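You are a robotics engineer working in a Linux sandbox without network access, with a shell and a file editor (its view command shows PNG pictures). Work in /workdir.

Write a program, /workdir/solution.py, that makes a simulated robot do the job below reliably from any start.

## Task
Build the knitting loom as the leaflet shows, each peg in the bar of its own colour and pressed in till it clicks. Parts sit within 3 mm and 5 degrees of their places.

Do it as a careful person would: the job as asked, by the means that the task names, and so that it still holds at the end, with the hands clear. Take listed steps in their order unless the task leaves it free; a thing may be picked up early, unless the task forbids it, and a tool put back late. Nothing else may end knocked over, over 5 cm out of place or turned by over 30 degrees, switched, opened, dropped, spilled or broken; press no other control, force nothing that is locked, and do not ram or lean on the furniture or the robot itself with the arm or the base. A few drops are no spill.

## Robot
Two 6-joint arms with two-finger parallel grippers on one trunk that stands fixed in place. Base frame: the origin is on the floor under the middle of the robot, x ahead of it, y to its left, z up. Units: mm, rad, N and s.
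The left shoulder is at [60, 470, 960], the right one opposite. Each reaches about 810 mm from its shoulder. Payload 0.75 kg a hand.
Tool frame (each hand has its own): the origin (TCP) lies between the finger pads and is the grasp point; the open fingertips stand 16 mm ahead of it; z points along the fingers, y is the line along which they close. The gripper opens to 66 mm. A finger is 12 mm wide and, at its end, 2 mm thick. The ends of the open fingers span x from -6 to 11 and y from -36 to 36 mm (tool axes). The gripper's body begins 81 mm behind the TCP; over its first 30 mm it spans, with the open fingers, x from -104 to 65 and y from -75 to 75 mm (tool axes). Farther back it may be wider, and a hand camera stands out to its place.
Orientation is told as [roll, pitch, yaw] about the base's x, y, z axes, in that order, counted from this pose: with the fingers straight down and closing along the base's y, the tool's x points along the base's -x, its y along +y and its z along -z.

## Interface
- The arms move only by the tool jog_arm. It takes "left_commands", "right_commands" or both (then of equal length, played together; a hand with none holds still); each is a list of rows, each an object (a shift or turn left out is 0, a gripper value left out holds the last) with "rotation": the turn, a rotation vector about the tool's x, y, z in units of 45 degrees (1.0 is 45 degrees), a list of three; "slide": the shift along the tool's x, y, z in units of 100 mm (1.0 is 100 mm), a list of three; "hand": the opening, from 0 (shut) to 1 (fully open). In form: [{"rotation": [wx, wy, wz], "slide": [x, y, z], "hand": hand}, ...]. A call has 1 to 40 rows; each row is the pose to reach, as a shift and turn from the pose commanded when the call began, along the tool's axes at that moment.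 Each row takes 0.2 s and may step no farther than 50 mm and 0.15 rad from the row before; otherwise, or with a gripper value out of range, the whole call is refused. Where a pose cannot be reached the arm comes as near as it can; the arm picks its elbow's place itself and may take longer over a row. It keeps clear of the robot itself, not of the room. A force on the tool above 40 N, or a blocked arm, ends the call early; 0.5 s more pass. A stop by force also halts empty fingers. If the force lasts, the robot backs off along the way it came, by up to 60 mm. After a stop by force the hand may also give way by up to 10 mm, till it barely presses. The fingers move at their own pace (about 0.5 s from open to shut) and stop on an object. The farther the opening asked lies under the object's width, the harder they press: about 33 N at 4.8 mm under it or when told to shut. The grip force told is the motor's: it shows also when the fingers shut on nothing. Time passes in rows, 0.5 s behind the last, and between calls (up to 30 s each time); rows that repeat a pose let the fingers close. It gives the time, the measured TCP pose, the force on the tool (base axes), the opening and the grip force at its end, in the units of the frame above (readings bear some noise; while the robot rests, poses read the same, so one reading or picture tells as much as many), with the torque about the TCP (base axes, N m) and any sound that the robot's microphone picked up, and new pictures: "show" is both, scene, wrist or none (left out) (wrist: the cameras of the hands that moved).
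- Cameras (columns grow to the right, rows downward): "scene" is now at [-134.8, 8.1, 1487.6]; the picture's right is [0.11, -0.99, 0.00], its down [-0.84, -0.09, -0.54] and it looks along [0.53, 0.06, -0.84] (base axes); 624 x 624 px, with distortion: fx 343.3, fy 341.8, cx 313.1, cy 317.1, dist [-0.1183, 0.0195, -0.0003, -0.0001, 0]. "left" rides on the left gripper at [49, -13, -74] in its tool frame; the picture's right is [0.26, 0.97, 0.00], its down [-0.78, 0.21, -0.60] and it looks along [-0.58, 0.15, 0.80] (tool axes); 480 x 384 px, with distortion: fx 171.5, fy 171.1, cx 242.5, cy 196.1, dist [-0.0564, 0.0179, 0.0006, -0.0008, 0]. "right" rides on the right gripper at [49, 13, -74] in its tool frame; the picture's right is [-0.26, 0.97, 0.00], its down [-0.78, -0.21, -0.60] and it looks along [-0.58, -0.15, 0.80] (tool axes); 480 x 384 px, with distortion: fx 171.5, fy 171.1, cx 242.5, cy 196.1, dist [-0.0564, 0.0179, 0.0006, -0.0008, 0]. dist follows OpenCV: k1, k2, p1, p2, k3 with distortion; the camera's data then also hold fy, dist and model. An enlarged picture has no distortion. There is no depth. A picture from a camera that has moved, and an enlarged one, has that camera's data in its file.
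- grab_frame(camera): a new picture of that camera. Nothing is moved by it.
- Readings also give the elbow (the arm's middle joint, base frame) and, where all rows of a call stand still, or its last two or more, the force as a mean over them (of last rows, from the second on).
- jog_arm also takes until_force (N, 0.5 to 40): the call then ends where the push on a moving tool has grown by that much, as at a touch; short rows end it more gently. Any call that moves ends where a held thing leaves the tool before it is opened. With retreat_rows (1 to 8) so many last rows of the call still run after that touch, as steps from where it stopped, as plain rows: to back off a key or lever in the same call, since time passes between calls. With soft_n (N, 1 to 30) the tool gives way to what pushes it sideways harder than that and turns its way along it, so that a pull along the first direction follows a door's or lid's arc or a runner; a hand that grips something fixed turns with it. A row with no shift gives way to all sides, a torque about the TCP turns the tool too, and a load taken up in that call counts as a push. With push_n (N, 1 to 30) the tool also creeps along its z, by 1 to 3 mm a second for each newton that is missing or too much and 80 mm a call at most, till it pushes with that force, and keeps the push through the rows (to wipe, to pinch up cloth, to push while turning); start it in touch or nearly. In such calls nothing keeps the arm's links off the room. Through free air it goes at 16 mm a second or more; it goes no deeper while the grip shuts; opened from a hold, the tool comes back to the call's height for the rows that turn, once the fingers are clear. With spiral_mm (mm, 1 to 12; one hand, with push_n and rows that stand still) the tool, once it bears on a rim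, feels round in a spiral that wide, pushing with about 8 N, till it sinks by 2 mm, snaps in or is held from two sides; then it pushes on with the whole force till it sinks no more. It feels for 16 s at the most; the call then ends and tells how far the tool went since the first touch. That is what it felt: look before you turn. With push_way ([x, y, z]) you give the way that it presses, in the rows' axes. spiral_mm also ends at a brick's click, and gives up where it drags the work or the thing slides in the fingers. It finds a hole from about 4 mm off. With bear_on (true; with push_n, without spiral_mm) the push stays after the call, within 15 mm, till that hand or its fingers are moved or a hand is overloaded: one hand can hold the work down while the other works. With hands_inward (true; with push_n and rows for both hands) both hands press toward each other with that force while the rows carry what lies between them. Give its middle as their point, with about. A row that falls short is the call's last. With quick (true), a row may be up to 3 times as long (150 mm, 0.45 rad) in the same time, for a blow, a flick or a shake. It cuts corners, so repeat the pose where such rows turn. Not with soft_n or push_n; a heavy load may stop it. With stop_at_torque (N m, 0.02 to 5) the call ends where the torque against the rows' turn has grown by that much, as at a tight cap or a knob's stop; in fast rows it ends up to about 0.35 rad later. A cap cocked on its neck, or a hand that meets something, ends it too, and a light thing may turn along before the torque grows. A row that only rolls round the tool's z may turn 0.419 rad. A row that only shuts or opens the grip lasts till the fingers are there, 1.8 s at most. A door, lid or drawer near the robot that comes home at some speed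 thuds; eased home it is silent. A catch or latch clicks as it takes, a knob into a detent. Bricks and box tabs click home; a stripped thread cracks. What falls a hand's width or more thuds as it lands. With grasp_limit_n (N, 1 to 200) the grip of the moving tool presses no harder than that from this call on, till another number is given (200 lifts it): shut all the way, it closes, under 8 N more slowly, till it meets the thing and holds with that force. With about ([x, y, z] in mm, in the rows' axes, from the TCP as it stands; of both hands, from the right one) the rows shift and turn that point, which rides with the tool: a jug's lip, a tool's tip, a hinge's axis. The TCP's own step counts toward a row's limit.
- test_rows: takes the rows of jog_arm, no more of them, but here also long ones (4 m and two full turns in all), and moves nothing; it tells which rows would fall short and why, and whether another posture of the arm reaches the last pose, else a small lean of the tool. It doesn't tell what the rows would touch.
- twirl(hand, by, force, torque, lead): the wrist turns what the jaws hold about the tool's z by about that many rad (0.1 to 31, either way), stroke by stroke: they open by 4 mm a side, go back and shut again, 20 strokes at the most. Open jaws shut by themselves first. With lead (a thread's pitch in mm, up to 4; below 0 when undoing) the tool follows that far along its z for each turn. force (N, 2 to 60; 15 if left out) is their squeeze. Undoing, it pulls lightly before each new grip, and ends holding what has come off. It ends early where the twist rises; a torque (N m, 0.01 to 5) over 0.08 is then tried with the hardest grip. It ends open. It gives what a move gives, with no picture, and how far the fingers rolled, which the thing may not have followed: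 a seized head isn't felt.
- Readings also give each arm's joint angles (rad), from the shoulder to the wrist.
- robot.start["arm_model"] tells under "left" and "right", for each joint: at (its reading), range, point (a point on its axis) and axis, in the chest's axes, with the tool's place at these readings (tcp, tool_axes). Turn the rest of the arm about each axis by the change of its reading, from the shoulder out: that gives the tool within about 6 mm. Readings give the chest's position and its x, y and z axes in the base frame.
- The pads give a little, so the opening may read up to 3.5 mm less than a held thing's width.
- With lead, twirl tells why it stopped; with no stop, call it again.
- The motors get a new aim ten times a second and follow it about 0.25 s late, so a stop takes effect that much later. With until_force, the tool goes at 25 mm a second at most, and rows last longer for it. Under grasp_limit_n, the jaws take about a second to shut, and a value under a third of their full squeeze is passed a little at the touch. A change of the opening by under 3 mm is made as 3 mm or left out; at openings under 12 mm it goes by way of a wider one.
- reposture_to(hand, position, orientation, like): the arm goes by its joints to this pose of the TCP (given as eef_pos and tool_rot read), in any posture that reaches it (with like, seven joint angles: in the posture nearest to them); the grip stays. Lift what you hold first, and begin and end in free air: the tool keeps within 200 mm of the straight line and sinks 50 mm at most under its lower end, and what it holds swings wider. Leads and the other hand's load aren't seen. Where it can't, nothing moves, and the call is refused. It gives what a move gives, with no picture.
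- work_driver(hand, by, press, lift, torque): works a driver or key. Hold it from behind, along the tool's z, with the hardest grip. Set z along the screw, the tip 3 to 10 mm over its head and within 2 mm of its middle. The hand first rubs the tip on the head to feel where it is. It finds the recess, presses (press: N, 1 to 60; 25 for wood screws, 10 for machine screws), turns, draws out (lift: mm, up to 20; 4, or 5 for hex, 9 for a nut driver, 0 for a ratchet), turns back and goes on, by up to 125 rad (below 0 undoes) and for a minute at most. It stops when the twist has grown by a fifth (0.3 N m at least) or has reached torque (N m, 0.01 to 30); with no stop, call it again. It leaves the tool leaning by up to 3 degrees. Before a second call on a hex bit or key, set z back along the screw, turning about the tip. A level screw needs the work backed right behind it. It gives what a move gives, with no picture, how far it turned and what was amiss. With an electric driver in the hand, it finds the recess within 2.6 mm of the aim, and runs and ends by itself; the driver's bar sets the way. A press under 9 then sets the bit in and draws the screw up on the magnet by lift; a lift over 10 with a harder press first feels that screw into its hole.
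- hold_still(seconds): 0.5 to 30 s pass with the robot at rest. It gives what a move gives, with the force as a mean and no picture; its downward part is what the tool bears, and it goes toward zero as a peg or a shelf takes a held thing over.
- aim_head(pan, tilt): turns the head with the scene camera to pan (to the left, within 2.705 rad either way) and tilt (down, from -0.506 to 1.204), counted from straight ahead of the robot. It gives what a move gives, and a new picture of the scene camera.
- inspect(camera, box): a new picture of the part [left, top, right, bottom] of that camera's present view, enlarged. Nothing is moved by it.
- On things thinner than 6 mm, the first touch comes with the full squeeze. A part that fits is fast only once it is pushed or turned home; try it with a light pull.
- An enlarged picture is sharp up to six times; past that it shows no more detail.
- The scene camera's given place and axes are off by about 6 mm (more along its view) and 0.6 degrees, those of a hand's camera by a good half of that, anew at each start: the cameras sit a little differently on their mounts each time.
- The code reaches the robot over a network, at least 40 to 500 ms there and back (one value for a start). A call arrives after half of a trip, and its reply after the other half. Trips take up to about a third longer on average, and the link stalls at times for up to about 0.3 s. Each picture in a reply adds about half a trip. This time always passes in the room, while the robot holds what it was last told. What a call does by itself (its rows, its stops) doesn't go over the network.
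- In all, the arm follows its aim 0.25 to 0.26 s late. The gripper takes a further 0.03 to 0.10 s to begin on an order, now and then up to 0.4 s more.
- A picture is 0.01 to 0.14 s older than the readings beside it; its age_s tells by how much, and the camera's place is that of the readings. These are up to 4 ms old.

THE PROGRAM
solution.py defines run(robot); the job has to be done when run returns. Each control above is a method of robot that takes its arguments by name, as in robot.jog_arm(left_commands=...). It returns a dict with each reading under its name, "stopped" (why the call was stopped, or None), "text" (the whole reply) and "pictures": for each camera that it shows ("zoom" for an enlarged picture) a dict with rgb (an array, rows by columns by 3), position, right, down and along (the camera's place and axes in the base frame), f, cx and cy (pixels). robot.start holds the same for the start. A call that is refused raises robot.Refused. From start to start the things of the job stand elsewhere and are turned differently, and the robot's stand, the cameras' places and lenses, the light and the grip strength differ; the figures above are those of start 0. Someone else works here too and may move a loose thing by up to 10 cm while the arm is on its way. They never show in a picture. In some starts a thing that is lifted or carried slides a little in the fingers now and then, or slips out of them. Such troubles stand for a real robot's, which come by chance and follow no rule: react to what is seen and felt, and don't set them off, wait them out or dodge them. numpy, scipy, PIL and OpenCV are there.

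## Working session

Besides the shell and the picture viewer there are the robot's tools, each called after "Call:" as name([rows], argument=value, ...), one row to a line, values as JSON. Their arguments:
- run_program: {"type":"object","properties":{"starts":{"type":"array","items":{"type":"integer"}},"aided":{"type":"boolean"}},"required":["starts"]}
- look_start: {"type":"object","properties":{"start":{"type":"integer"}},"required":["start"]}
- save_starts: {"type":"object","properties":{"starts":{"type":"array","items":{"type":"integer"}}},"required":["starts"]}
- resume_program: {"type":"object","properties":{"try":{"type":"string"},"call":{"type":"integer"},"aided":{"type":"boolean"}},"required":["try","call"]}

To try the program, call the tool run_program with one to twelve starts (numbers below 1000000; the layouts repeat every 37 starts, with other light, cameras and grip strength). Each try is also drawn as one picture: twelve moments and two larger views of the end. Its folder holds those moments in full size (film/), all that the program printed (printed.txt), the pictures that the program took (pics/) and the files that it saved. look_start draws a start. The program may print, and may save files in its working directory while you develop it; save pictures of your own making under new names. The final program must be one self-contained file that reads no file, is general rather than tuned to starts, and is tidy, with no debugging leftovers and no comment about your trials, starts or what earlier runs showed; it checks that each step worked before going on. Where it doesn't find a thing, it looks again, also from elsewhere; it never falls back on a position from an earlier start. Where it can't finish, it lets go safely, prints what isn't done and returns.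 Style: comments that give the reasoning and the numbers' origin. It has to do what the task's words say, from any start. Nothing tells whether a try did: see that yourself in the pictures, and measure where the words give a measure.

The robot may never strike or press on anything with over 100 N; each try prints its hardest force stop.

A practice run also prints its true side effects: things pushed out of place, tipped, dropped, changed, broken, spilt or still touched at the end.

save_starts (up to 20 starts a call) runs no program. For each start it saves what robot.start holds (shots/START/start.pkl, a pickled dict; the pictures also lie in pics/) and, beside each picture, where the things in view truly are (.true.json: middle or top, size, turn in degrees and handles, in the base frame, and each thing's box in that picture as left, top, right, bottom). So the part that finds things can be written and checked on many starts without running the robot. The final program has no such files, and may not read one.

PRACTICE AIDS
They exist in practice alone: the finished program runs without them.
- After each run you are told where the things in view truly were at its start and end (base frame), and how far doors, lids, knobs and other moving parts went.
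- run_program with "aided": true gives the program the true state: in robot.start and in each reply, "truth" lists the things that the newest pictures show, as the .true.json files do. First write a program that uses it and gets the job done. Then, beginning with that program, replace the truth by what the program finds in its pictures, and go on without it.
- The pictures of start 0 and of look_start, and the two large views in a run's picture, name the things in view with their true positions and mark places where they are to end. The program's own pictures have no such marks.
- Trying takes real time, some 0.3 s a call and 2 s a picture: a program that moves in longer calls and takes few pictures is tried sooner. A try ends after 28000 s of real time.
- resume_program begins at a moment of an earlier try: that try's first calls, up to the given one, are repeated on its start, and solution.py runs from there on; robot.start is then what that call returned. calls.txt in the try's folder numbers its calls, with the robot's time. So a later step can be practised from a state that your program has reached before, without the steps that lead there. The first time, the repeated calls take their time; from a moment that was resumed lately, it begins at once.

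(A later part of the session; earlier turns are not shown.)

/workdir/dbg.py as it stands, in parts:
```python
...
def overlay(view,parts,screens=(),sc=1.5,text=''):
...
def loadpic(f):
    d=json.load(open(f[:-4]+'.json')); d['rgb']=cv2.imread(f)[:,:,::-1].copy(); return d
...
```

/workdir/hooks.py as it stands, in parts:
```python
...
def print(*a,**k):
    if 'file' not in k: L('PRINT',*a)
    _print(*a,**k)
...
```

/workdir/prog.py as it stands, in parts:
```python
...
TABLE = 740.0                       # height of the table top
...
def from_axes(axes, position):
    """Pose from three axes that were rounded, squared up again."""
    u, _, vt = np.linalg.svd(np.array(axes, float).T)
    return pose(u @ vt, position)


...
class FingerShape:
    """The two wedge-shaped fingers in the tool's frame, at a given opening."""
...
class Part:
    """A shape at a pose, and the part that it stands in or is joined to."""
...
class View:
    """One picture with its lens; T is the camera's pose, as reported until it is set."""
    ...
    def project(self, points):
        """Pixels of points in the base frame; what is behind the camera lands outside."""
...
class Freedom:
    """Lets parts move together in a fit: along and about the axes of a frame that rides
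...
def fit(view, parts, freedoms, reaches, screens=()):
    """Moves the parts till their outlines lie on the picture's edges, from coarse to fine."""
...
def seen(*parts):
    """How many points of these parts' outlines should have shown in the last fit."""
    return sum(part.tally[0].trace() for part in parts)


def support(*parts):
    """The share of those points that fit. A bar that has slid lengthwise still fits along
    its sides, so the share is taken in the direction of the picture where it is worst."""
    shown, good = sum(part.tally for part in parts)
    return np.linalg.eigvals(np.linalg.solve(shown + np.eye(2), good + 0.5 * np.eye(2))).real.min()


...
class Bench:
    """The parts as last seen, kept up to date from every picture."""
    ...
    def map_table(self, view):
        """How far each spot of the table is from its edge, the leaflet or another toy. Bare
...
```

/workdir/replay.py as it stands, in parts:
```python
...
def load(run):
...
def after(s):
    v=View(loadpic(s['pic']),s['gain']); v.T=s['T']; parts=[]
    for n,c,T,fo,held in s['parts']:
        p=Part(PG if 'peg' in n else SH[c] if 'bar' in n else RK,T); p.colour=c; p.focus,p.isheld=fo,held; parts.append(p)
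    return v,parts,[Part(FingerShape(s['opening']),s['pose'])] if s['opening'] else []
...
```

Call:
run_program(starts=[151,160,161,162,163,164,165,166,167,188,189,192], aided=true)

```text
start 151: the program ran to its end; ended at 811 s after 485 calls; force stops 0; side effects: none; picture: runs/042_start151/film.png
truly, at the start (base frame, mm): loom bar middle [460.0, 190.0, 749.0], turned 9.0 degrees; loom bar middle [464.0, 98.0, 749.0], turned -32.0 degrees; loom bar middle [332.0, 164.0, 749.0], turned 84.0 degrees; loom bar middle [611.0, 116.0, 749.0], turned 85.0 degrees; loom peg middle [457.0, -103.0, 770.0], turned 106.0 degrees; loom peg middle [561.0, -74.0, 770.0], turned 106.0 degrees; loom peg middle [412.0, -76.0, 770.0], turned 106.0 degrees; loom peg middle [516.0, -47.0, 770.0], turned 106.0 degrees; loom peg middle [482.0, -57.0, 770.0], turned 106.0 degrees; loom peg middle [586.0, -27.0, 770.0], turned 106.0 degrees; loom peg middle [527.0, -83.0, 770.0], turned 106.0 degrees; loom peg middle [596.0, -64.0, 770.0], turned 106.0 degrees; loom peg middle [447.0, -66.0, 770.0], turned 106.0 degrees; loom peg middle [492.0, -93.0, 770.0], turned 106.0 degrees; loom peg middle [551.0, -37.0, 770.0], turned 106.0 degrees; loom peg middle [423.0, -113.0, 770.0], turned 106.0 degrees
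truly, at the end (base frame, mm): loom bar middle [394.0, 85.0, 749.0], turned -36.0 degrees; loom bar middle [342.0, 11.0, 749.0], turned -36.0 degrees; loom bar middle [331.0, 74.0, 749.0], turned 55.0 degrees; loom bar middle [405.0, 21.0, 749.0], turned 55.0 degrees; loom peg middle [381.0, 93.0, 768.0], turned 118.0 degrees; loom peg middle [430.0, 58.0, 768.0], turned 123.0 degrees; loom peg middle [379.0, -15.0, 768.0], turned 123.0 degrees; loom peg middle [330.0, 20.0, 768.0], turned 140.0 degrees; loom peg middle [357.0, 111.0, 768.0], turned 130.0 degrees; loom peg middle [406.0, 76.0, 768.0], turned 124.0 degrees; loom peg middle [305.0, 37.0, 768.0], turned 132.0 degrees; loom peg middle [354.0, 2.0, 768.0], turned 126.0 degrees; loom peg middle [323.0, 62.0, 768.0], turned 108.0 degrees; loom peg middle [340.0, 86.0, 768.0], turned 142.0 degrees; loom peg middle [396.0, 9.0, 768.0], turned 115.0 degrees; loom peg middle [413.0, 34.0, 768.0], turned 128.0 degrees
The loom is built: four bars joined and twelve pegs clicked in.

start 160: the program ran to its end; ended at 26 s after 19 calls; force stops 0; side effects: none; picture: runs/042_start160/film.png
truly, at the start (base frame, mm): loom bar middle [462.0, 144.0, 749.0], turned 1.0 degrees; loom bar middle [433.0, 75.0, 749.0], turned 26.0 degrees; loom bar middle [326.0, 46.0, 749.0], turned 76.0 degrees; loom bar middle [617.0, 112.0, 749.0], turned 114.0 degrees; loom peg middle [441.0, -72.0, 770.0], turned 79.0 degrees; loom peg middle [547.0, -93.0, 770.0], turned 79.0 degrees; loom peg middle [413.0, -28.0, 770.0], turned 79.0 degrees; loom peg middle [519.0, -48.0, 770.0], turned 79.0 degrees; loom peg middle [484.0, -42.0, 770.0], turned 79.0 degrees; loom peg middle [590.0, -62.0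, 770.0], turned 79.0 degrees; loom peg middle [512.0, -86.0, 770.0], turned 79.0 degrees; loom peg middle [583.0, -99.0, 770.0], turned 79.0 degrees; loom peg middle [448.0, -35.0, 770.0], turned 79.0 degrees; loom peg middle [477.0, -79.0, 770.0], turned 79.0 degrees; loom peg middle [554.0, -55.0, 770.0], turned 79.0 degrees; loom peg middle [406.0, -65.0, 770.0], turned 79.0 degrees
truly, at the end (base frame, mm): loom bar middle [462.0, 144.0, 749.0], turned 1.0 degrees; loom bar middle [433.0, 75.0, 749.0], turned 26.0 degrees; loom bar middle [326.0, 46.0, 749.0], turned 76.0 degrees; loom bar middle [617.0, 112.0, 749.0], turned 114.0 degrees; loom peg middle [441.0, -72.0, 770.0], turned 79.0 degrees; loom peg middle [547.0, -93.0, 770.0], turned 79.0 degrees; loom peg middle [413.0, -28.0, 770.0], turned 79.0 degrees; loom peg middle [519.0, -48.0, 770.0], turned 79.0 degrees; loom peg middle [484.0, -42.0, 770.0], turned 79.0 degrees; loom peg middle [590.0, -62.0, 770.0], turned 79.0 degrees; loom peg middle [512.0, -86.0, 770.0], turned 79.0 degrees; loom peg middle [583.0, -99.0, 770.0], turned 79.0 degrees; loom peg middle [448.0, -35.0, 770.0], turned 79.0 degrees; loom peg middle [477.0, -79.0, 770.0], turned 79.0 degrees; loom peg middle [554.0, -55.0, 770.0], turned 79.0 degrees; loom peg middle [406.0, -65.0, 770.0], turned 79.0 degrees
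Looking again: no free place on the table.
Looking again: no free place on the table.
Looking again: no free place on the table.
Looking again: no free place on the table.
Looking again: no free place on the table.
Looking again: no free place on the table.
Looking again: no free place on the table.
Looking again: no free place on the table.
Not done: the teal bar, the pink bar, the yellow bar, the purple bar, a pink peg, a pink peg, a teal peg, a teal peg, a pink peg, a pink peg, a teal peg, a teal peg, a purple peg, a purple peg, a yellow peg, a yellow peg

start 161: the program ran to its end; ended at 111 s after 68 calls; force stops 0; side effects: none; picture: runs/042_start161/film.png
truly, at the start (base frame, mm): loom bar middle [434.0, 193.0, 749.0], turned 9.0 degrees; loom bar middle [483.0, 81.0, 749.0], turned 5.0 degrees; loom bar middle [285.0, 74.0, 749.0], turned 95.0 degrees; loom bar middle [590.0, 66.0, 749.0], turned 101.0 degrees; loom peg middle [425.0, -120.0, 770.0], turned 92.0 degrees; loom peg middle [533.0, -116.0, 770.0], turned 92.0 degrees; loom peg middle [387.0, -83.0, 770.0], turned 92.0 degrees; loom peg middle [495.0, -79.0, 770.0], turned 92.0 degrees; loom peg middle [459.0, -81.0, 770.0], turned 92.0 degrees; loom peg middle [567.0, -77.0, 770.0], turned 92.0 degrees; loom peg middle [497.0, -117.0, 770.0], turned 92.0 degrees; loom peg middle [569.0, -115.0, 770.0], turned 92.0 degrees; loom peg middle [423.0, -82.0, 770.0], turned 92.0 degrees; loom peg middle [461.0, -119.0, 770.0], turned 92.0 degrees; loom peg middle [531.0, -78.0, 770.0], turned 92.0 degrees; loom peg middle [389.0, -121.0, 770.0], turned 92.0 degrees
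truly, at the end (base frame, mm): loom bar middle [434.0, 193.0, 749.0], turned 9.0 degrees; loom bar middle [483.0, 81.0, 749.0], turned 5.0 degrees; loom bar middle [285.0, 74.0, 749.0], turned 95.0 degrees; loom bar middle [590.0, 66.0, 749.0], turned 101.0 degrees; loom peg middle [425.0, -120.0, 770.0], turned 92.0 degrees; loom peg middle [533.0, -116.0, 770.0], turned 92.0 degrees; loom peg middle [387.0, -83.0, 770.0], turned 92.0 degrees; loom peg middle [495.0, -79.0, 770.0], turned 92.0 degrees; loom peg middle [459.0, -81.0, 770.0], turned 92.0 degrees; loom peg middle [567.0, -77.0, 770.0], turned 92.0 degrees; loom peg middle [497.0, -117.0, 770.0], turned 92.0 degrees; loom peg middle [569.0, -115.0, 770.0], turned 92.0 degrees; loom peg middle [423.0, -82.0, 770.0], turned 92.0 degrees; loom peg middle [461.0, -119.0, 770.0], turned 92.0 degrees; loom peg middle [531.0, -78.0, 770.0], turned 92.0 degrees; loom peg middle [389.0, -121.0, 770.0], turned 92.0 degrees
Looking again: cannot see the fingertips.
Looking again: cannot see the fingertips.
Looking again: cannot see the fingertips.
Looking again: cannot see the fingertips.
Looking again: cannot see the fingertips.
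Looking again: cannot see the fingertips.
Looking again: cannot see the fingertips.
Looking again: cannot see the fingertips.
Not done: the teal bar, the pink bar, the yellow bar, the purple bar, a pink peg, a pink peg, a teal peg, a teal peg, a pink peg, a pink peg, a teal peg, a teal peg, a purple peg, a purple peg, a yellow peg, a yellow peg

start 162: the program ran to its end; ended at 878 s after 513 calls; force stops 0; side effects: none; picture: runs/042_start162/film.png
truly, at the start (base frame, mm): loom bar middle [466.0, 155.0, 749.0], turned -22.0 degrees; loom bar middle [483.0, 83.0, 749.0], turned -1.0 degrees; loom bar middle [325.0, 43.0, 749.0], turned 117.0 degrees; loom bar middle [589.0, 62.0, 749.0], turned 79.0 degrees; loom peg middle [375.0, -116.0, 770.0], turned 96.0 degrees; loom peg middle [482.0, -104.0, 770.0], turned 96.0 degrees; loom peg middle [335.0, -82.0, 770.0], turned 96.0 degrees; loom peg middle [442.0, -70.0, 770.0], turned 96.0 degrees; loom peg middle [407.0, -74.0, 770.0], turned 96.0 degrees; loom peg middle [514.0, -62.0, 770.0], turned 96.0 degrees; loom peg middle [447.0, -108.0, 770.0], turned 96.0 degrees; loom peg middle [518.0, -100.0, 770.0], turned 96.0 degrees; loom peg middle [371.0, -78.0, 770.0], turned 96.0 degrees; loom peg middle [411.0, -112.0, 770.0], turned 96.0 degrees; loom peg middle [478.0, -66.0, 770.0], turned 96.0 degrees; loom peg middle [339.0, -120.0, 770.0], turned 96.0 degrees
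truly, at the end (base frame, mm): loom bar middle [396.0, 90.0, 749.0], turned -34.0 degrees; loom bar middle [344.0, 17.0, 749.0], turned -34.0 degrees; loom bar middle [333.0, 79.0, 749.0], turned 55.0 degrees; loom bar middle [407.0, 28.0, 749.0], turned 55.0 degrees; loom peg middle [433.0, 65.0, 768.0], turned 131.0 degrees; loom peg middle [408.0, 82.0, 768.0], turned 120.0 degrees; loom peg middle [307.0, 42.0, 768.0], turned 116.0 degrees; loom peg middle [382.0, -9.0, 768.0], turned 102.0 degrees; loom peg middle [359.0, 116.0, 768.0], turned 145.0 degrees; loom peg middle [383.0, 99.0, 768.0], turned 136.0 degrees; loom peg middle [357.0, 8.0, 768.0], turned 118.0 degrees; loom peg middle [332.0, 25.0, 768.0], turned 119.0 degrees; loom peg middle [342.0, 91.0, 768.0], turned 135.0 degrees; loom peg middle [324.0, 66.0, 768.0], turned 151.0 degrees; loom peg middle [416.0, 40.0, 768.0], turned 105.0 degrees; loom peg middle [399.0, 16.0, 768.0], turned 120.0 degrees
Looking again: cannot make out the yellow bar.
The loom is built: four bars joined and twelve pegs clicked in.

start 163: the program ran to its end; ended at 746 s after 469 calls; force stops 0; side effects: none; picture: runs/042_start163/film.png
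truly, at the start (base frame, mm): loom bar middle [415.0, 161.0, 749.0], turned -6.0 degrees; loom bar middle [414.0, -7.0, 749.0], turned -16.0 degrees; loom bar middle [300.0, 92.0, 749.0], turned 106.0 degrees; loom bar middle [589.0, 75.0, 749.0], turned 62.0 degrees; loom peg middle [371.0, -104.0, 770.0], turned 90.0 degrees; loom peg middle [479.0, -104.0, 770.0], turned 90.0 degrees; loom peg middle [335.0, -66.0, 770.0], turned 90.0 degrees; loom peg middle [443.0, -66.0, 770.0], turned 90.0 degrees; loom peg middle [407.0, -66.0, 770.0], turned 90.0 degrees; loom peg middle [515.0, -66.0, 770.0], turned 90.0 degrees; loom peg middle [443.0, -104.0, 770.0], turned 90.0 degrees; loom peg middle [515.0, -104.0, 770.0], turned 90.0 degrees; loom peg middle [371.0, -66.0, 770.0], turned 90.0 degrees; loom peg middle [407.0, -104.0, 770.0], turned 90.0 degrees; loom peg middle [479.0, -66.0, 770.0], turned 90.0 degrees; loom peg middle [335.0, -104.0, 770.0], turned 90.0 degrees
truly, at the end (base frame, mm): loom bar middle [383.0, 103.0, 749.0], turned -27.0 degrees; loom bar middle [343.0, 22.0, 749.0], turned -27.0 degrees; loom bar middle [323.0, 83.0, 749.0], turned 64.0 degrees; loom bar middle [403.0, 42.0, 749.0], turned 64.0 degrees; loom peg middle [343.0, 123.0, 768.0], turned 85.0 degrees; loom peg middle [396.0, 96.0, 768.0], turned 111.0 degrees; loom peg middle [383.0, 2.0, 768.0], turned 95.0 degrees; loom peg middle [303.0, 43.0, 768.0], turned 106.0 degrees; loom peg middle [423.0, 83.0, 768.0], turned 98.0 degrees; loom peg middle [370.0, 110.0, 768.0], turned 133.0 degrees; loom peg middle [330.0, 29.0, 768.0], turned 115.0 degrees; loom peg middle [357.0, 15.0, 768.0], turned 101.0 degrees; loom peg middle [330.0, 96.0, 768.0], turned 119.0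 degrees; loom peg middle [316.0, 69.0, 768.0], turned 83.0 degrees; loom peg middle [410.0, 56.0, 768.0], turned 117.0 degrees; loom peg middle [397.0, 29.0, 768.0], turned 64.0 degrees
The loom is built: four bars joined and twelve pegs clicked in.

start 164: the program ran to its end; ended at 918 s after 577 calls; force stops 0; side effects: none; picture: runs/042_start164/film.png
truly, at the start (base frame, mm): loom bar middle [429.0, 170.0, 749.0], turned 10.0 degrees; loom bar middle [454.0, 94.0, 749.0], turned -15.0 degrees; loom bar middle [333.0, 23.0, 749.0], turned 64.0 degrees; loom bar middle [610.0, 102.0, 749.0], turned 91.0 degrees; loom peg middle [384.0, -115.0, 770.0], turned 92.0 degrees; loom peg middle [492.0, -111.0, 770.0], turned 92.0 degrees; loom peg middle [347.0, -79.0, 770.0], turned 92.0 degrees; loom peg middle [455.0, -74.0, 770.0], turned 92.0 degrees; loom peg middle [419.0, -76.0, 770.0], turned 92.0 degrees; loom peg middle [527.0, -72.0, 770.0], turned 92.0 degrees; loom peg middle [456.0, -112.0, 770.0], turned 92.0 degrees; loom peg middle [528.0, -110.0, 770.0], turned 92.0 degrees; loom peg middle [383.0, -77.0, 770.0], turned 92.0 degrees; loom peg middle [420.0, -114.0, 770.0], turned 92.0 degrees; loom peg middle [491.0, -73.0, 770.0], turned 92.0 degrees; loom peg middle [348.0, -117.0, 770.0], turned 92.0 degrees
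truly, at the end (base frame, mm): loom bar middle [350.0, 81.0, 749.0], turned 0.0 degrees; loom bar middle [350.0, -9.0, 749.0], turned 0.0 degrees; loom bar middle [305.0, 36.0, 749.0], turned 90.0 degrees; loom bar middle [395.0, 36.0, 749.0], turned 90.0 degrees; loom peg middle [335.0, 81.0, 768.0], turned 149.0 degrees; loom peg middle [305.0, 81.0, 768.0], turned 120.0 degrees; loom peg middle [335.0, -9.0, 768.0], turned 76.0 degrees; loom peg middle [305.0, -9.0, 768.0], turned 100.0 degrees; loom peg middle [395.0, 81.0, 768.0], turned 89.0 degrees; loom peg middle [365.0, 81.0, 768.0], turned 116.0 degrees; loom peg middle [365.0, -9.0, 768.0], turned 105.0 degrees; loom peg middle [395.0, -9.0, 768.0], turned 108.0 degrees; loom peg middle [305.0, 51.0, 768.0], turned 120.0 degrees; loom peg middle [305.0, 21.0, 768.0], turned 131.0 degrees; loom peg middle [395.0, 51.0, 768.0], turned 116.0 degrees; loom peg middle [395.0, 21.0, 768.0], turned 131.0 degrees
The loom is built: four bars joined and twelve pegs clicked in.

start 165: the program ran to its end; ended at 891 s after 539 calls; force stops 0; side effects: none; picture: runs/042_start165/film.png
truly, at the start (base frame, mm): loom bar middle [486.0, 156.0, 749.0], turned 30.0 degrees; loom bar middle [483.0, 61.0, 749.0], turned -7.0 degrees; loom bar middle [304.0, 40.0, 749.0], turned 73.0 degrees; loom bar middle [629.0, 116.0, 749.0], turned 65.0 degrees; loom peg middle [465.0, -101.0, 770.0], turned 103.0 degrees; loom peg middle [571.0, -78.0, 770.0], turned 103.0 degrees; loom peg middle [422.0, -72.0, 770.0], turned 103.0 degrees; loom peg middle [527.0, -48.0, 770.0], turned 103.0 degrees; loom peg middle [492.0, -56.0, 770.0], turned 103.0 degrees; loom peg middle [598.0, -33.0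, 770.0], turned 103.0 degrees; loom peg middle [536.0, -85.0, 770.0], turned 103.0 degrees; loom peg middle [606.0, -70.0, 770.0], turned 103.0 degrees; loom peg middle [457.0, -64.0, 770.0], turned 103.0 degrees; loom peg middle [500.0, -93.0, 770.0], turned 103.0 degrees; loom peg middle [562.0, -41.0, 770.0], turned 103.0 degrees; loom peg middle [430.0, -109.0, 770.0], turned 103.0 degrees
truly, at the end (base frame, mm): loom bar middle [366.0, 124.0, 749.0], turned -9.0 degrees; loom bar middle [355.0, 35.0, 749.0], turned -9.0 degrees; loom bar middle [316.0, 87.0, 749.0], turned 83.0 degrees; loom bar middle [405.0, 73.0, 749.0], turned 83.0 degrees; loom peg middle [381.0, 122.0, 768.0], turned 128.0 degrees; loom peg middle [411.0, 118.0, 768.0], turned 129.0 degrees; loom peg middle [310.0, 42.0, 768.0], turned 107.0 degrees; loom peg middle [369.0, 33.0, 768.0], turned 101.0 degrees; loom peg middle [322.0, 131.0, 768.0], turned 136.0 degrees; loom peg middle [351.0, 127.0, 768.0], turned 149.0 degrees; loom peg middle [399.0, 28.0, 768.0], turned 118.0 degrees; loom peg middle [340.0, 37.0, 768.0], turned 148.0 degrees; loom peg middle [314.0, 72.0, 768.0], turned 127.0 degrees; loom peg middle [318.0, 101.0, 768.0], turned 138.0 degrees; loom peg middle [407.0, 88.0, 768.0], turned 120.0 degrees; loom peg middle [403.0, 58.0, 768.0], turned 125.0 degrees
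Looking again: cannot make out the yellow bar.
The loom is built: four bars joined and twelve pegs clicked in.

start 166: the program ran to its end; ended at 799 s after 502 calls; force stops 0; side effects: none; picture: runs/042_start166/film.png
truly, at the start (base frame, mm): loom bar middle [427.0, 173.0, 749.0], turned -25.0 degrees; loom bar middle [411.0, 60.0, 749.0], turned -34.0 degrees; loom bar middle [297.0, 96.0, 749.0], turned 89.0 degrees; loom bar middle [601.0, 126.0, 749.0], turned 76.0 degrees; loom peg middle [441.0, -98.0, 770.0], turned 89.0 degrees; loom peg middle [549.0, -99.0, 770.0], turned 89.0 degrees; loom peg middle [406.0, -59.0, 770.0], turned 89.0 degrees; loom peg middle [514.0, -61.0, 770.0], turned 89.0 degrees; loom peg middle [478.0, -60.0, 770.0], turned 89.0 degrees; loom peg middle [586.0, -62.0, 770.0], turned 89.0 degrees; loom peg middle [513.0, -99.0, 770.0], turned 89.0 degrees; loom peg middle [585.0, -100.0, 770.0], turned 89.0 degrees; loom peg middle [442.0, -60.0, 770.0], turned 89.0 degrees; loom peg middle [477.0, -98.0, 770.0], turned 89.0 degrees; loom peg middle [550.0, -61.0, 770.0], turned 89.0 degrees; loom peg middle [405.0, -97.0, 770.0], turned 89.0 degrees
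truly, at the end (base frame, mm): loom bar middle [397.0, 112.0, 749.0], turned -25.0 degrees; loom bar middle [361.0, 29.0, 749.0], turned -25.0 degrees; loom bar middle [338.0, 89.0, 749.0], turned 66.0 degrees; loom bar middle [420.0, 51.0, 749.0], turned 66.0 degrees; loom peg middle [411.0, 105.0, 768.0], turned 74.0 degrees; loom peg middle [438.0, 92.0, 768.0], turned 120.0 degrees; loom peg middle [374.0, 23.0, 768.0], turned 50.0 degrees; loom peg middle [320.0, 48.0, 768.0], turned 112.0 degrees; loom peg middle [357.0, 131.0, 768.0], turned 138.0 degrees; loom peg middle [384.0, 118.0, 768.0], turned 135.0 degrees; loom peg middle [401.0, 10.0, 768.0], turned 106.0 degrees; loom peg middle [347.0, 36.0, 768.0], turned 113.0 degrees; loom peg middle [344.0, 103.0, 768.0], turned 85.0 degrees; loom peg middle [332.0, 76.0, 768.0], turned 102.0 degrees; loom peg middle [426.0, 65.0, 768.0], turned 106.0 degrees; loom peg middle [414.0, 38.0, 768.0], turned 80.0 degrees
The loom is built: four bars joined and twelve pegs clicked in.

start 167: the program ran to its end; ended at 818 s after 489 calls; force stops 0; side effects: none; picture: runs/042_start167/film.png
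truly, at the start (base frame, mm): loom bar middle [442.0, 201.0, 749.0], turned 0.0 degrees; loom bar middle [430.0, 87.0, 749.0], turned 16.0 degrees; loom bar middle [305.0, 77.0, 749.0], turned 101.0 degrees; loom bar middle [624.0, 86.0, 749.0], turned 106.0 degrees; loom peg middle [411.0, -109.0, 770.0], turned 93.0 degrees; loom peg middle [519.0, -103.0, 770.0], turned 93.0 degrees; loom peg middle [373.0, -73.0, 770.0], turned 93.0 degrees; loom peg middle [481.0, -67.0, 770.0], turned 93.0 degrees; loom peg middle [445.0, -69.0, 770.0], turned 93.0 degrees; loom peg middle [553.0, -63.0, 770.0], turned 93.0 degrees; loom peg middle [483.0, -105.0, 770.0], turned 93.0 degrees; loom peg middle [555.0, -101.0, 770.0], turned 93.0 degrees; loom peg middle [409.0, -71.0, 770.0], turned 93.0 degrees; loom peg middle [447.0, -107.0, 770.0], turned 93.0 degrees; loom peg middle [517.0, -65.0, 770.0], turned 93.0 degrees; loom peg middle [375.0, -111.0, 770.0], turned 93.0 degrees
truly, at the end (base frame, mm): loom bar middle [379.0, 98.0, 749.0], turned -17.0 degrees; loom bar middle [353.0, 12.0, 749.0], turned -17.0 degrees; loom bar middle [323.0, 69.0, 749.0], turned 73.0 degrees; loom bar middle [409.0, 42.0, 749.0], turned 73.0 degrees; loom peg middle [365.0, 103.0, 768.0], turned 140.0 degrees; loom peg middle [422.0, 85.0, 768.0], turned 121.0 degrees; loom peg middle [339.0, 17.0, 768.0], turned 101.0 degrees; loom peg middle [310.0, 25.0, 768.0], turned 113.0 degrees; loom peg middle [393.0, 94.0, 768.0], turned 131.0 degrees; loom peg middle [336.0, 112.0, 768.0], turned 135.0 degrees; loom peg middle [396.0, -1.0, 768.0], turned 106.0 degrees; loom peg middle [367.0, 8.0, 768.0], turned 92.0 degrees; loom peg middle [328.0, 83.0, 768.0], turned 103.0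 degrees; loom peg middle [319.0, 54.0, 768.0], turned 112.0 degrees; loom peg middle [413.0, 56.0, 768.0], turned 107.0 degrees; loom peg middle [404.0, 28.0, 768.0], turned 76.0 degrees
The loom is built: four bars joined and twelve pegs clicked in.

start 188: the program ran to its end; ended at 775 s after 466 calls; force stops 0; side effects: none; picture: runs/042_start188/film.png
truly, at the start (base frame, mm): loom bar middle [460.0, 190.0, 749.0], turned 9.0 degrees; loom bar middle [464.0, 98.0, 749.0], turned -32.0 degrees; loom bar middle [332.0, 164.0, 749.0], turned 84.0 degrees; loom bar middle [611.0, 116.0, 749.0], turned 85.0 degrees; loom peg middle [457.0, -103.0, 770.0], turned 106.0 degrees; loom peg middle [561.0, -74.0, 770.0], turned 106.0 degrees; loom peg middle [412.0, -76.0, 770.0], turned 106.0 degrees; loom peg middle [516.0, -47.0, 770.0], turned 106.0 degrees; loom peg middle [482.0, -57.0, 770.0], turned 106.0 degrees; loom peg middle [586.0, -27.0, 770.0], turned 106.0 degrees; loom peg middle [527.0, -83.0, 770.0], turned 106.0 degrees; loom peg middle [596.0, -64.0, 770.0], turned 106.0 degrees; loom peg middle [447.0, -66.0, 770.0], turned 106.0 degrees; loom peg middle [492.0, -93.0, 770.0], turned 106.0 degrees; loom peg middle [551.0, -37.0, 770.0], turned 106.0 degrees; loom peg middle [423.0, -113.0, 770.0], turned 106.0 degrees
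truly, at the end (base frame, mm): loom bar middle [392.0, 97.0, 749.0], turned -26.0 degrees; loom bar middle [353.0, 16.0, 749.0], turned -26.0 degrees; loom bar middle [332.0, 76.0, 749.0], turned 65.0 degrees; loom bar middle [413.0, 37.0, 749.0], turned 65.0 degrees; loom peg middle [405.0, 91.0, 768.0], turned 146.0 degrees; loom peg middle [432.0, 77.0, 768.0], turned 123.0 degrees; loom peg middle [313.0, 36.0, 768.0], turned 106.0 degrees; loom peg middle [367.0, 9.0, 768.0], turned 116.0 degrees; loom peg middle [351.0, 117.0, 768.0], turned 137.0 degrees; loom peg middle [378.0, 104.0, 768.0], turned 132.0 degrees; loom peg middle [394.0, -4.0, 768.0], turned 122.0 degrees; loom peg middle [340.0, 22.0, 768.0], turned 135.0 degrees; loom peg middle [326.0, 63.0, 768.0], turned 117.0 degrees; loom peg middle [339.0, 90.0, 768.0], turned 114.0 degrees; loom peg middle [419.0, 50.0, 768.0], turned 121.0 degrees; loom peg middle [406.0, 23.0, 768.0], turned 105.0 degrees
The loom is built: four bars joined and twelve pegs clicked in.

start 189: the program ran to its end; ended at 768 s after 423 calls; force stops 0; side effects: none; picture: runs/042_start189/film.png
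truly, at the start (base frame, mm): loom bar middle [427.0, 262.0, 749.0], turned 23.0 degrees; loom bar middle [404.0, 118.0, 749.0], turned 2.0 degrees; loom bar middle [309.0, 219.0, 749.0], turned 79.0 degrees; loom bar middle [620.0, 193.0, 749.0], turned 114.0 degrees; loom peg middle [423.0, 8.0, 770.0], turned 100.0 degrees; loom peg middle [530.0, 27.0, 770.0], turned 100.0 degrees; loom peg middle [381.0, 39.0, 770.0], turned 100.0 degrees; loom peg middle [488.0, 58.0, 770.0], turned 100.0 degrees; loom peg middle [452.0, 52.0, 770.0], turned 100.0 degrees; loom peg middle [558.0, 70.0, 770.0], turned 100.0 degrees; loom peg middle [494.0, 21.0, 770.0], turned 100.0 degrees; loom peg middle [565.0, 33.0, 770.0], turned 100.0 degrees; loom peg middle [417.0, 45.0, 770.0], turned 100.0 degrees; loom peg middle [459.0, 14.0, 770.0], turned 100.0 degrees; loom peg middle [523.0, 64.0, 770.0], turned 100.0 degrees; loom peg middle [388.0, 2.0, 770.0], turned 100.0 degrees
truly, at the end (base frame, mm): loom bar middle [488.0, 230.0, 749.0], turned -36.0 degrees; loom bar middle [436.0, 157.0, 749.0], turned -36.0 degrees; loom bar middle [426.0, 219.0, 749.0], turned 54.0 degrees; loom bar middle [498.0, 167.0, 749.0], turned 54.0 degrees; loom peg middle [451.0, 256.0, 768.0], turned 160.0 degrees; loom peg middle [500.0, 221.0, 768.0], turned 119.0 degrees; loom peg middle [472.0, 130.0, 768.0], turned 108.0 degrees; loom peg middle [399.0, 183.0, 768.0], turned 76.0 degrees; loom peg middle [525.0, 203.0, 768.0], turned 102.0 degrees; loom peg middle [476.0, 238.0, 768.0], turned 125.0 degrees; loom peg middle [424.0, 165.0, 768.0], turned 112.0 degrees; loom peg middle [448.0, 148.0, 768.0], turned 110.0 degrees; loom peg middle [434.0, 231.0, 768.0], turned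 154.0 degrees; loom peg middle [417.0, 207.0, 768.0], turned 113.0 degrees; loom peg middle [490.0, 155.0, 768.0], turned 104.0 degrees; loom peg middle [507.0, 179.0, 768.0], turned 134.0 degrees
Looking again: cannot see the fingertips.
Looking again: cannot see the fingertips.
The loom is built: four bars joined and twelve pegs clicked in.

start 192: the program ran to its end; ended at 838 s after 451 calls; force stops 0; side effects: none; picture: runs/042_start192/film.png
truly, at the start (base frame, mm): loom bar middle [456.0, 178.0, 749.0], turned 1.0 degrees; loom bar middle [489.0, 83.0, 749.0], turned -2.0 degrees; loom bar middle [306.0, 193.0, 749.0], turned 105.0 degrees; loom bar middle [608.0, 100.0, 749.0], turned 105.0 degrees; loom peg middle [388.0, -87.0, 770.0], turned 99.0 degrees; loom peg middle [495.0, -71.0, 770.0], turned 99.0 degrees; loom peg middle [347.0, -55.0, 770.0], turned 99.0 degrees; loom peg middle [453.0, -39.0, 770.0], turned 99.0 degrees; loom peg middle [418.0, -44.0, 770.0], turned 99.0 degrees; loom peg middle [525.0, -28.0, 770.0], turned 99.0 degrees; loom peg middle [459.0, -76.0, 770.0], turned 99.0 degrees; loom peg middle [530.0, -65.0, 770.0], turned 99.0 degrees; loom peg middle [382.0, -50.0, 770.0], turned 99.0 degrees; loom peg middle [424.0, -82.0, 770.0], turned 99.0 degrees; loom peg middle [489.0, -33.0, 770.0], turned 99.0 degrees; loom peg middle [353.0, -93.0, 770.0], turned 99.0 degrees
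truly, at the end (base frame, mm): loom bar middle [351.0, 101.0, 749.0], turned 8.0 degrees; loom bar middle [363.0, 12.0, 749.0], turned 8.0 degrees; loom bar middle [313.0, 50.0, 749.0], turned 98.0 degrees; loom bar middle [402.0, 62.0, 749.0], turned 98.0 degrees; loom peg middle [336.0, 99.0, 768.0], turned 98.0 degrees; loom peg middle [306.0, 95.0, 768.0], turned 123.0 degrees; loom peg middle [349.0, 10.0, 768.0], turned 72.0 degrees; loom peg middle [319.0, 5.0, 768.0], turned 111.0 degrees; loom peg middle [396.0, 107.0, 768.0], turned 90.0 degrees; loom peg middle [366.0, 103.0, 768.0], turned 132.0 degrees; loom peg middle [408.0, 18.0, 768.0], turned 109.0 degrees; loom peg middle [378.0, 14.0, 768.0], turned 105.0 degrees; loom peg middle [315.0, 35.0, 768.0], turned 124.0 degrees; loom peg middle [311.0, 65.0, 768.0], turned 115.0 degrees; loom peg middle [400.0, 77.0, 768.0], turned 110.0 degrees; loom peg middle [404.0, 47.0, 768.0], turned 102.0 degrees
The loom is built: four bars joined and twelve pegs clicked in.
```

```bash
cd /workdir; for s in 160 161 189; do grep -v KEYS runs/042_start$s/log.txt | head -14 | cut -c1-200; echo; done; ls runs/042_start161/pics | grep png | head -12; ls runs/042_start160/pics | grep png | head -8;  ls runs/042_start189/pics | grep png | head -14
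```

```text
      find_fingers False [0. 0. 0.] gain [1. 1. 1.] (0.9s)
      find_fingers True [1.   1.52 3.02] gain [1.19 1.26 1.33] (1.1s)
      find_fingers True [  3.5    2.05 -10.83] gain [1.01 1.05 1.1 ] (1.1s)
survey c10 t12
      seek teal bar True 473.5 150.6 1.1 242:0.19 (1.5s)
      seek pink bar True 443.6 79.7 26.3 246:0.15 (1.8s)
      seek yellow bar True 333.1 51.6 76.6 234:0.22 (1.3s)
      seek purple bar True 632.5 116.7 -67.7 255:0.22 (1.4s)
      seek rack True 509.6 -60.3 -11.1 114:0.07 (4.3s)
 v001 c12 h wide z OK [  7.2   0.8 -10.4  -0.2   0.5  -0.1] tealbarb 242:0.98 pinkbarb 243:0.77 yellowbb 251:0.92 purplebb 256:0.69 racka 1641:0.86  
PRINT Looking again: no free place on the table.
survey c12 t13
 v002 c13 h wide z OK [  7.6   0.8 -11.   -0.3   0.5  -0.1] tealbarb 242:0.98 pinkbarb 243:0.77 yellowbb 251:0.92 purplebb 256:0.68 racka 1641:0.86  
PRINT Looking again: no free place on the table.

      find_fingers False [0. 0. 0.] gain [1. 1. 1.] (1.0s)
      find_fingers False [0. 0. 0.] gain [1. 1. 1.] (1.6s)
      find_fingers False [0. 0. 0.] gain [1. 1. 1.] (0.9s)
      find_fingers False [0. 0. 0.] gain [1. 1. 1.] (1.5s)
PRINT Looking again: cannot see the fingertips.
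      find_fingers False [0. 0. 0.] gain [1. 1. 1.] (1.0s)
      find_fingers False [0. 0. 0.] gain [1. 1. 1.] (1.2s)
      find_fingers False [0. 0. 0.] gain [1. 1. 1.] (0.8s)
      find_fingers False [0. 0. 0.] gain [1. 1. 1.] (1.6s)
PRINT Looking again: cannot see the fingertips.
      find_fingers False [0. 0. 0.] gain [1. 1. 1.] (1.2s)
      find_fingers False [0. 0. 0.] gain [1. 1. 1.] (1.3s)
      find_fingers False [0. 0. 0.] gain [1. 1. 1.] (1.1s)
      find_fingers False [0. 0. 0.] gain [1. 1. 1.] (1.9s)

      find_fingers False [0. 0. 0.] gain [1. 1. 1.] (1.0s)
      find_fingers False [0. 0. 0.] gain [1. 1. 1.] (1.4s)
      find_fingers False [0. 0. 0.] gain [1. 1. 1.] (2.0s)
      find_fingers False [0. 0. 0.] gain [1. 1. 1.] (1.4s)
PRINT Looking again: cannot see the fingertips.
      find_fingers False [0. 0. 0.] gain [1. 1. 1.] (1.6s)
      find_fingers False [0. 0. 0.] gain [1. 1. 1.] (1.1s)
      find_fingers False [0. 0. 0.] gain [1. 1. 1.] (0.8s)
      find_fingers False [0. 0. 0.] gain [1. 1. 1.] (1.1s)
PRINT Looking again: cannot see the fingertips.
      find_fingers False [0. 0. 0.] gain [1. 1. 1.] (1.4s)
      find_fingers True [-2.92 -1.03  1.89] gain [1.22 1.31 1.31] (0.9s)
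      find_fingers True [-3.22  4.1   0.02] gain [1.25 1.32 1.32] (1.2s)
survey c26 t36

000_left.png
000_right.png
000_scene.png
002_left.png
005_left.png
007_left.png
010_left.png
012_left.png
015_left.png
017_left.png
020_left.png
022_left.png
000_left.png
000_right.png
000_scene.png
002_left.png
004_left.png
009_right.png
013_scene.png
014_zoom.png
000_left.png
000_right.png
000_scene.png
002_left.png
004_left.png
007_left.png
009_left.png
012_left.png
014_left.png
016_left.png
019_left.png
022_left.png
024_left.png
029_right.png
```

```bash
cd /workdir; cat > /tmp/f1.py <<'E'
exec(open('/workdir/prog.py').read()); exec(open('/workdir/dbg.py').read())
import sys
def told(side):
    s=1 if side=='left' else -1
    return from_axes([[s*.26,.97,0],[-.78,s*.21,-.6],[-.58,s*.15,.8]],[49,-s*13,-74])
ims=[]
for f in sys.argv[1:]:
    side='left' if 'left' in f else 'right'
    v=View(loadpic(f)); v.T=told(side); F=Part(FingerShape(66),np.eye(4))
    fit(v,[F],[Freedom([F],[5,5,5,0,0,0])],(16,12,8,4,3,2))
    t='%.2f %d %s'%(support(F),seen(F),(-F.T[:3,3]).round(1)); print(f,t)
    ims.append(overlay(v,[F],(),1.3,t))
while len(ims)%2: ims.append(ims[0]*0)
cv2.imwrite('/workdir/m.png',np.vstack([np.hstack(ims[i:i+2]) for i in range(0,len(ims),2)]))
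E
p=runs/042_start161/pics; python3 /tmp/f1.py $p/002_left.png $p/005_left.png $p/007_left.png $p/010_left.png runs/042_start189/pics/004_left.png runs/042_start160/pics/009_right.png; cat $p/002_left.json | head -c 900
```

```text
runs/042_start161/pics/002_left.png 0.39 48 [-7.1  3.2  0.5]
runs/042_start161/pics/005_left.png 0.48 49 [-8.9  0.6  4.2]
runs/042_start161/pics/007_left.png 0.51 49 [-9.2  0.8  5.3]
runs/042_start161/pics/010_left.png 0.51 49 [-9.1  0.8  5.2]
runs/042_start189/pics/004_left.png 0.44 49 [-2.2 -0.8  2.7]
runs/042_start160/pics/009_right.png 0.98 49 [ 2.1  0.7 -8.5]
{"position": [181.8, 315.7, 1203.5], "right": [-0.2605, 0.9654, -0.0031], "down": [0.7742, 0.2108, 0.5968], "along": [0.5769, 0.1531, -0.8024], "f": 171.5, "cx": 242.5, "cy": 196.1, "fy": 171.1, "dist": [-0.0564, 0.0179, 0.0006, -0.0008, 0], "model": "radial", "age_s": 0.031}
```

View /workdir/m.png

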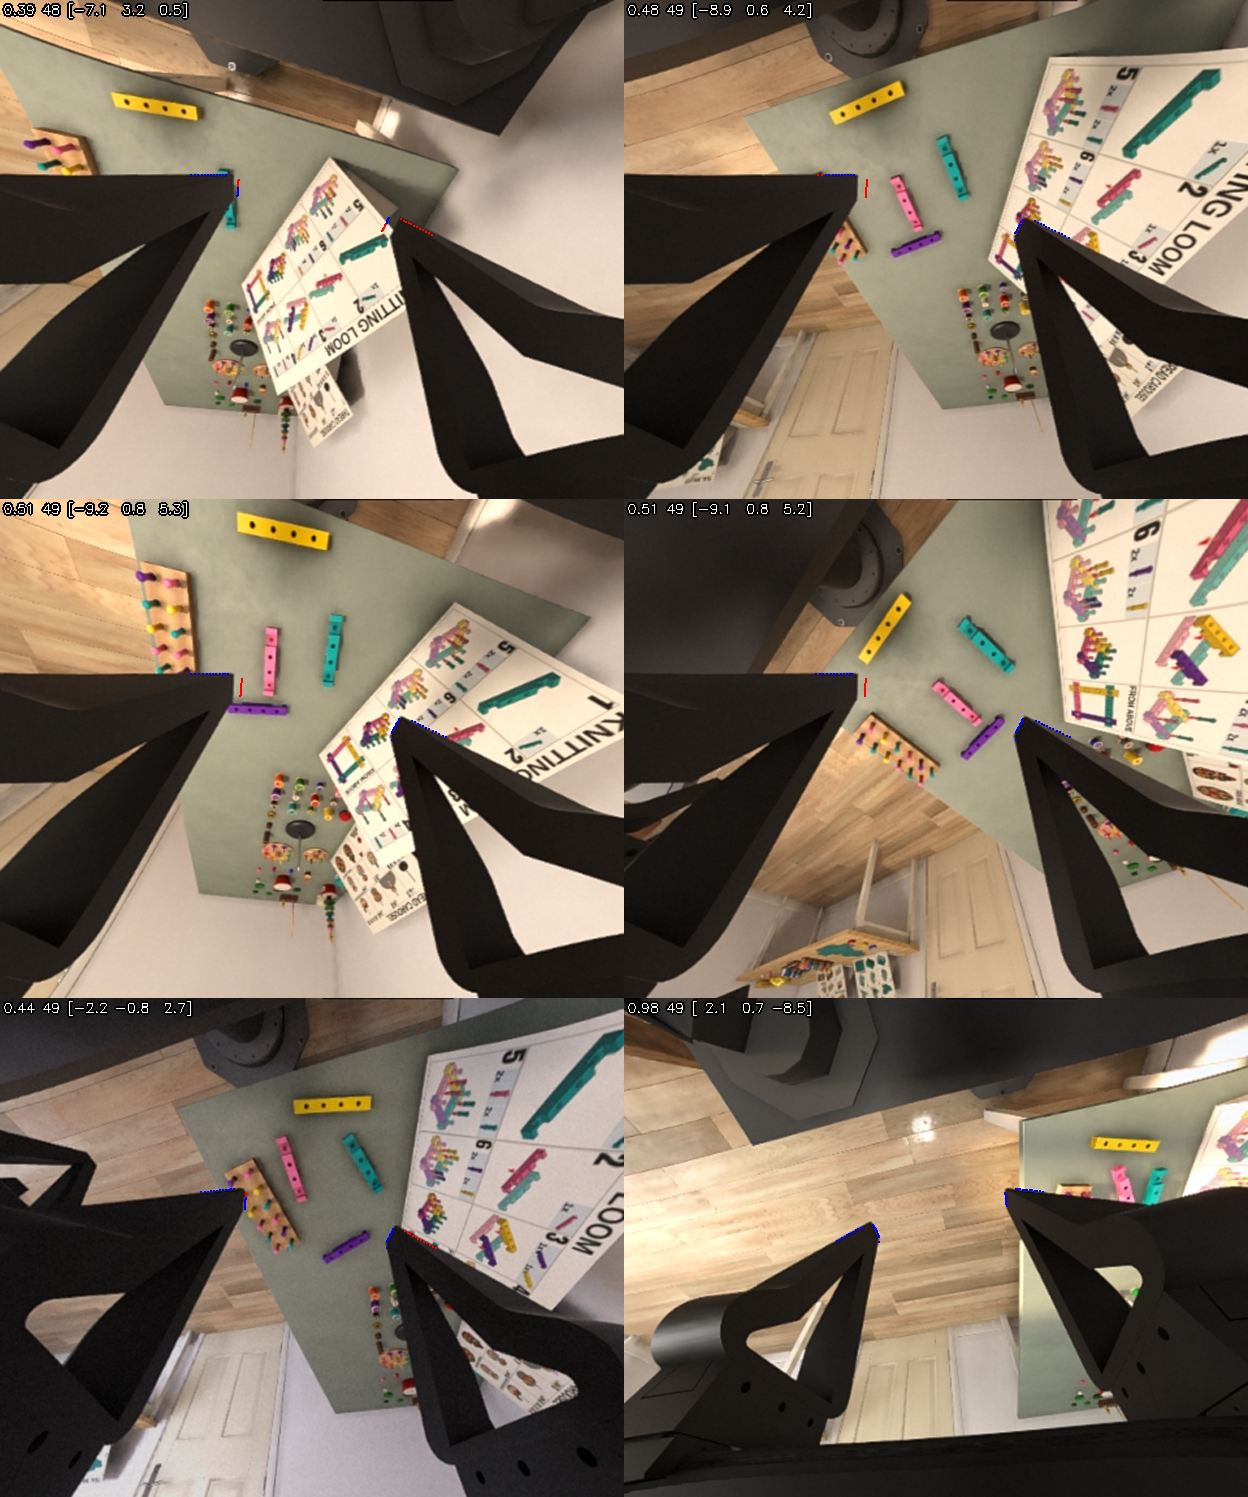

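```bash
cd /workdir; cat > /tmp/t1.py <<'E'
exec(open('/workdir/replay.py').read())
def tablemap(run):
    S=load(run); s=S[0]; v,parts,_=after(s); b=Bench()
    b.bars={p.colour:p for p in parts if 'bar' in p.name}; b.rack=[p for p in parts if p.name=='rack'][0]; b.pegs=[p for p in parts if 'peg' in p.name]
    b.map_table(v); return b,v
def picture(b,v):
    x, y = np.meshgrid(np.arange(150, 800, 4.0), np.arange(-250, 450, 4.0), indexing="ij")
    top=cv2.remap(v.image,v.project(np.dstack([x,y,0*x+TABLE])).astype(np.float32),None,1).clip(0,255).astype(np.uint8)[:,:,::-1]
    top=cv2.resize(top,None,fx=SC,fy=SC); m=cv2.resize(np.uint8(b.table>0),None,fx=SC,fy=SC,interpolation=0)
    top[cv2.morphologyEx(m,cv2.MORPH_GRADIENT,np.ones((2,2)))>0]=(0,0,255); return top[::-1,::-1].copy()
SC=3
E
cat > /tmp/t2.py <<'E'
exec(open('/tmp/t1.py').read())
b,v=tablemap('042_start160'); a=picture(b,v); im=cv2.resize(v.image.clip(0,255).astype(np.uint8)[:,:,::-1],(a.shape[0],a.shape[0]))
cv2.imwrite('/workdir/m.png',np.hstack([im,a]))
for x in(300,400,500,600,700): print(x,[tuple(int(c) for c in v.image[tuple(v.project(np.array([[x,y,TABLE]]))[0,::-1].round().astype(int))]) for y in(-130,0,30,110,190)])
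E
python3 /tmp/t2.py
```

```text
300 [(126, 136, 123), (123, 127, 111), (121, 124, 108), (141, 144, 124), (141, 145, 121)]
400 [(180, 179, 153), (152, 152, 131), (156, 150, 129), (120, 128, 112), (137, 140, 117)]
500 [(193, 188, 156), (112, 117, 104), (125, 128, 115), (247, 101, 131), (131, 130, 112)]
600 [(182, 176, 146), (119, 127, 114), (177, 176, 150), (128, 126, 113), (126, 124, 105)]
700 [(178, 179, 151), (181, 181, 154), (180, 179, 152), (181, 181, 150), (176, 172, 143)]
```

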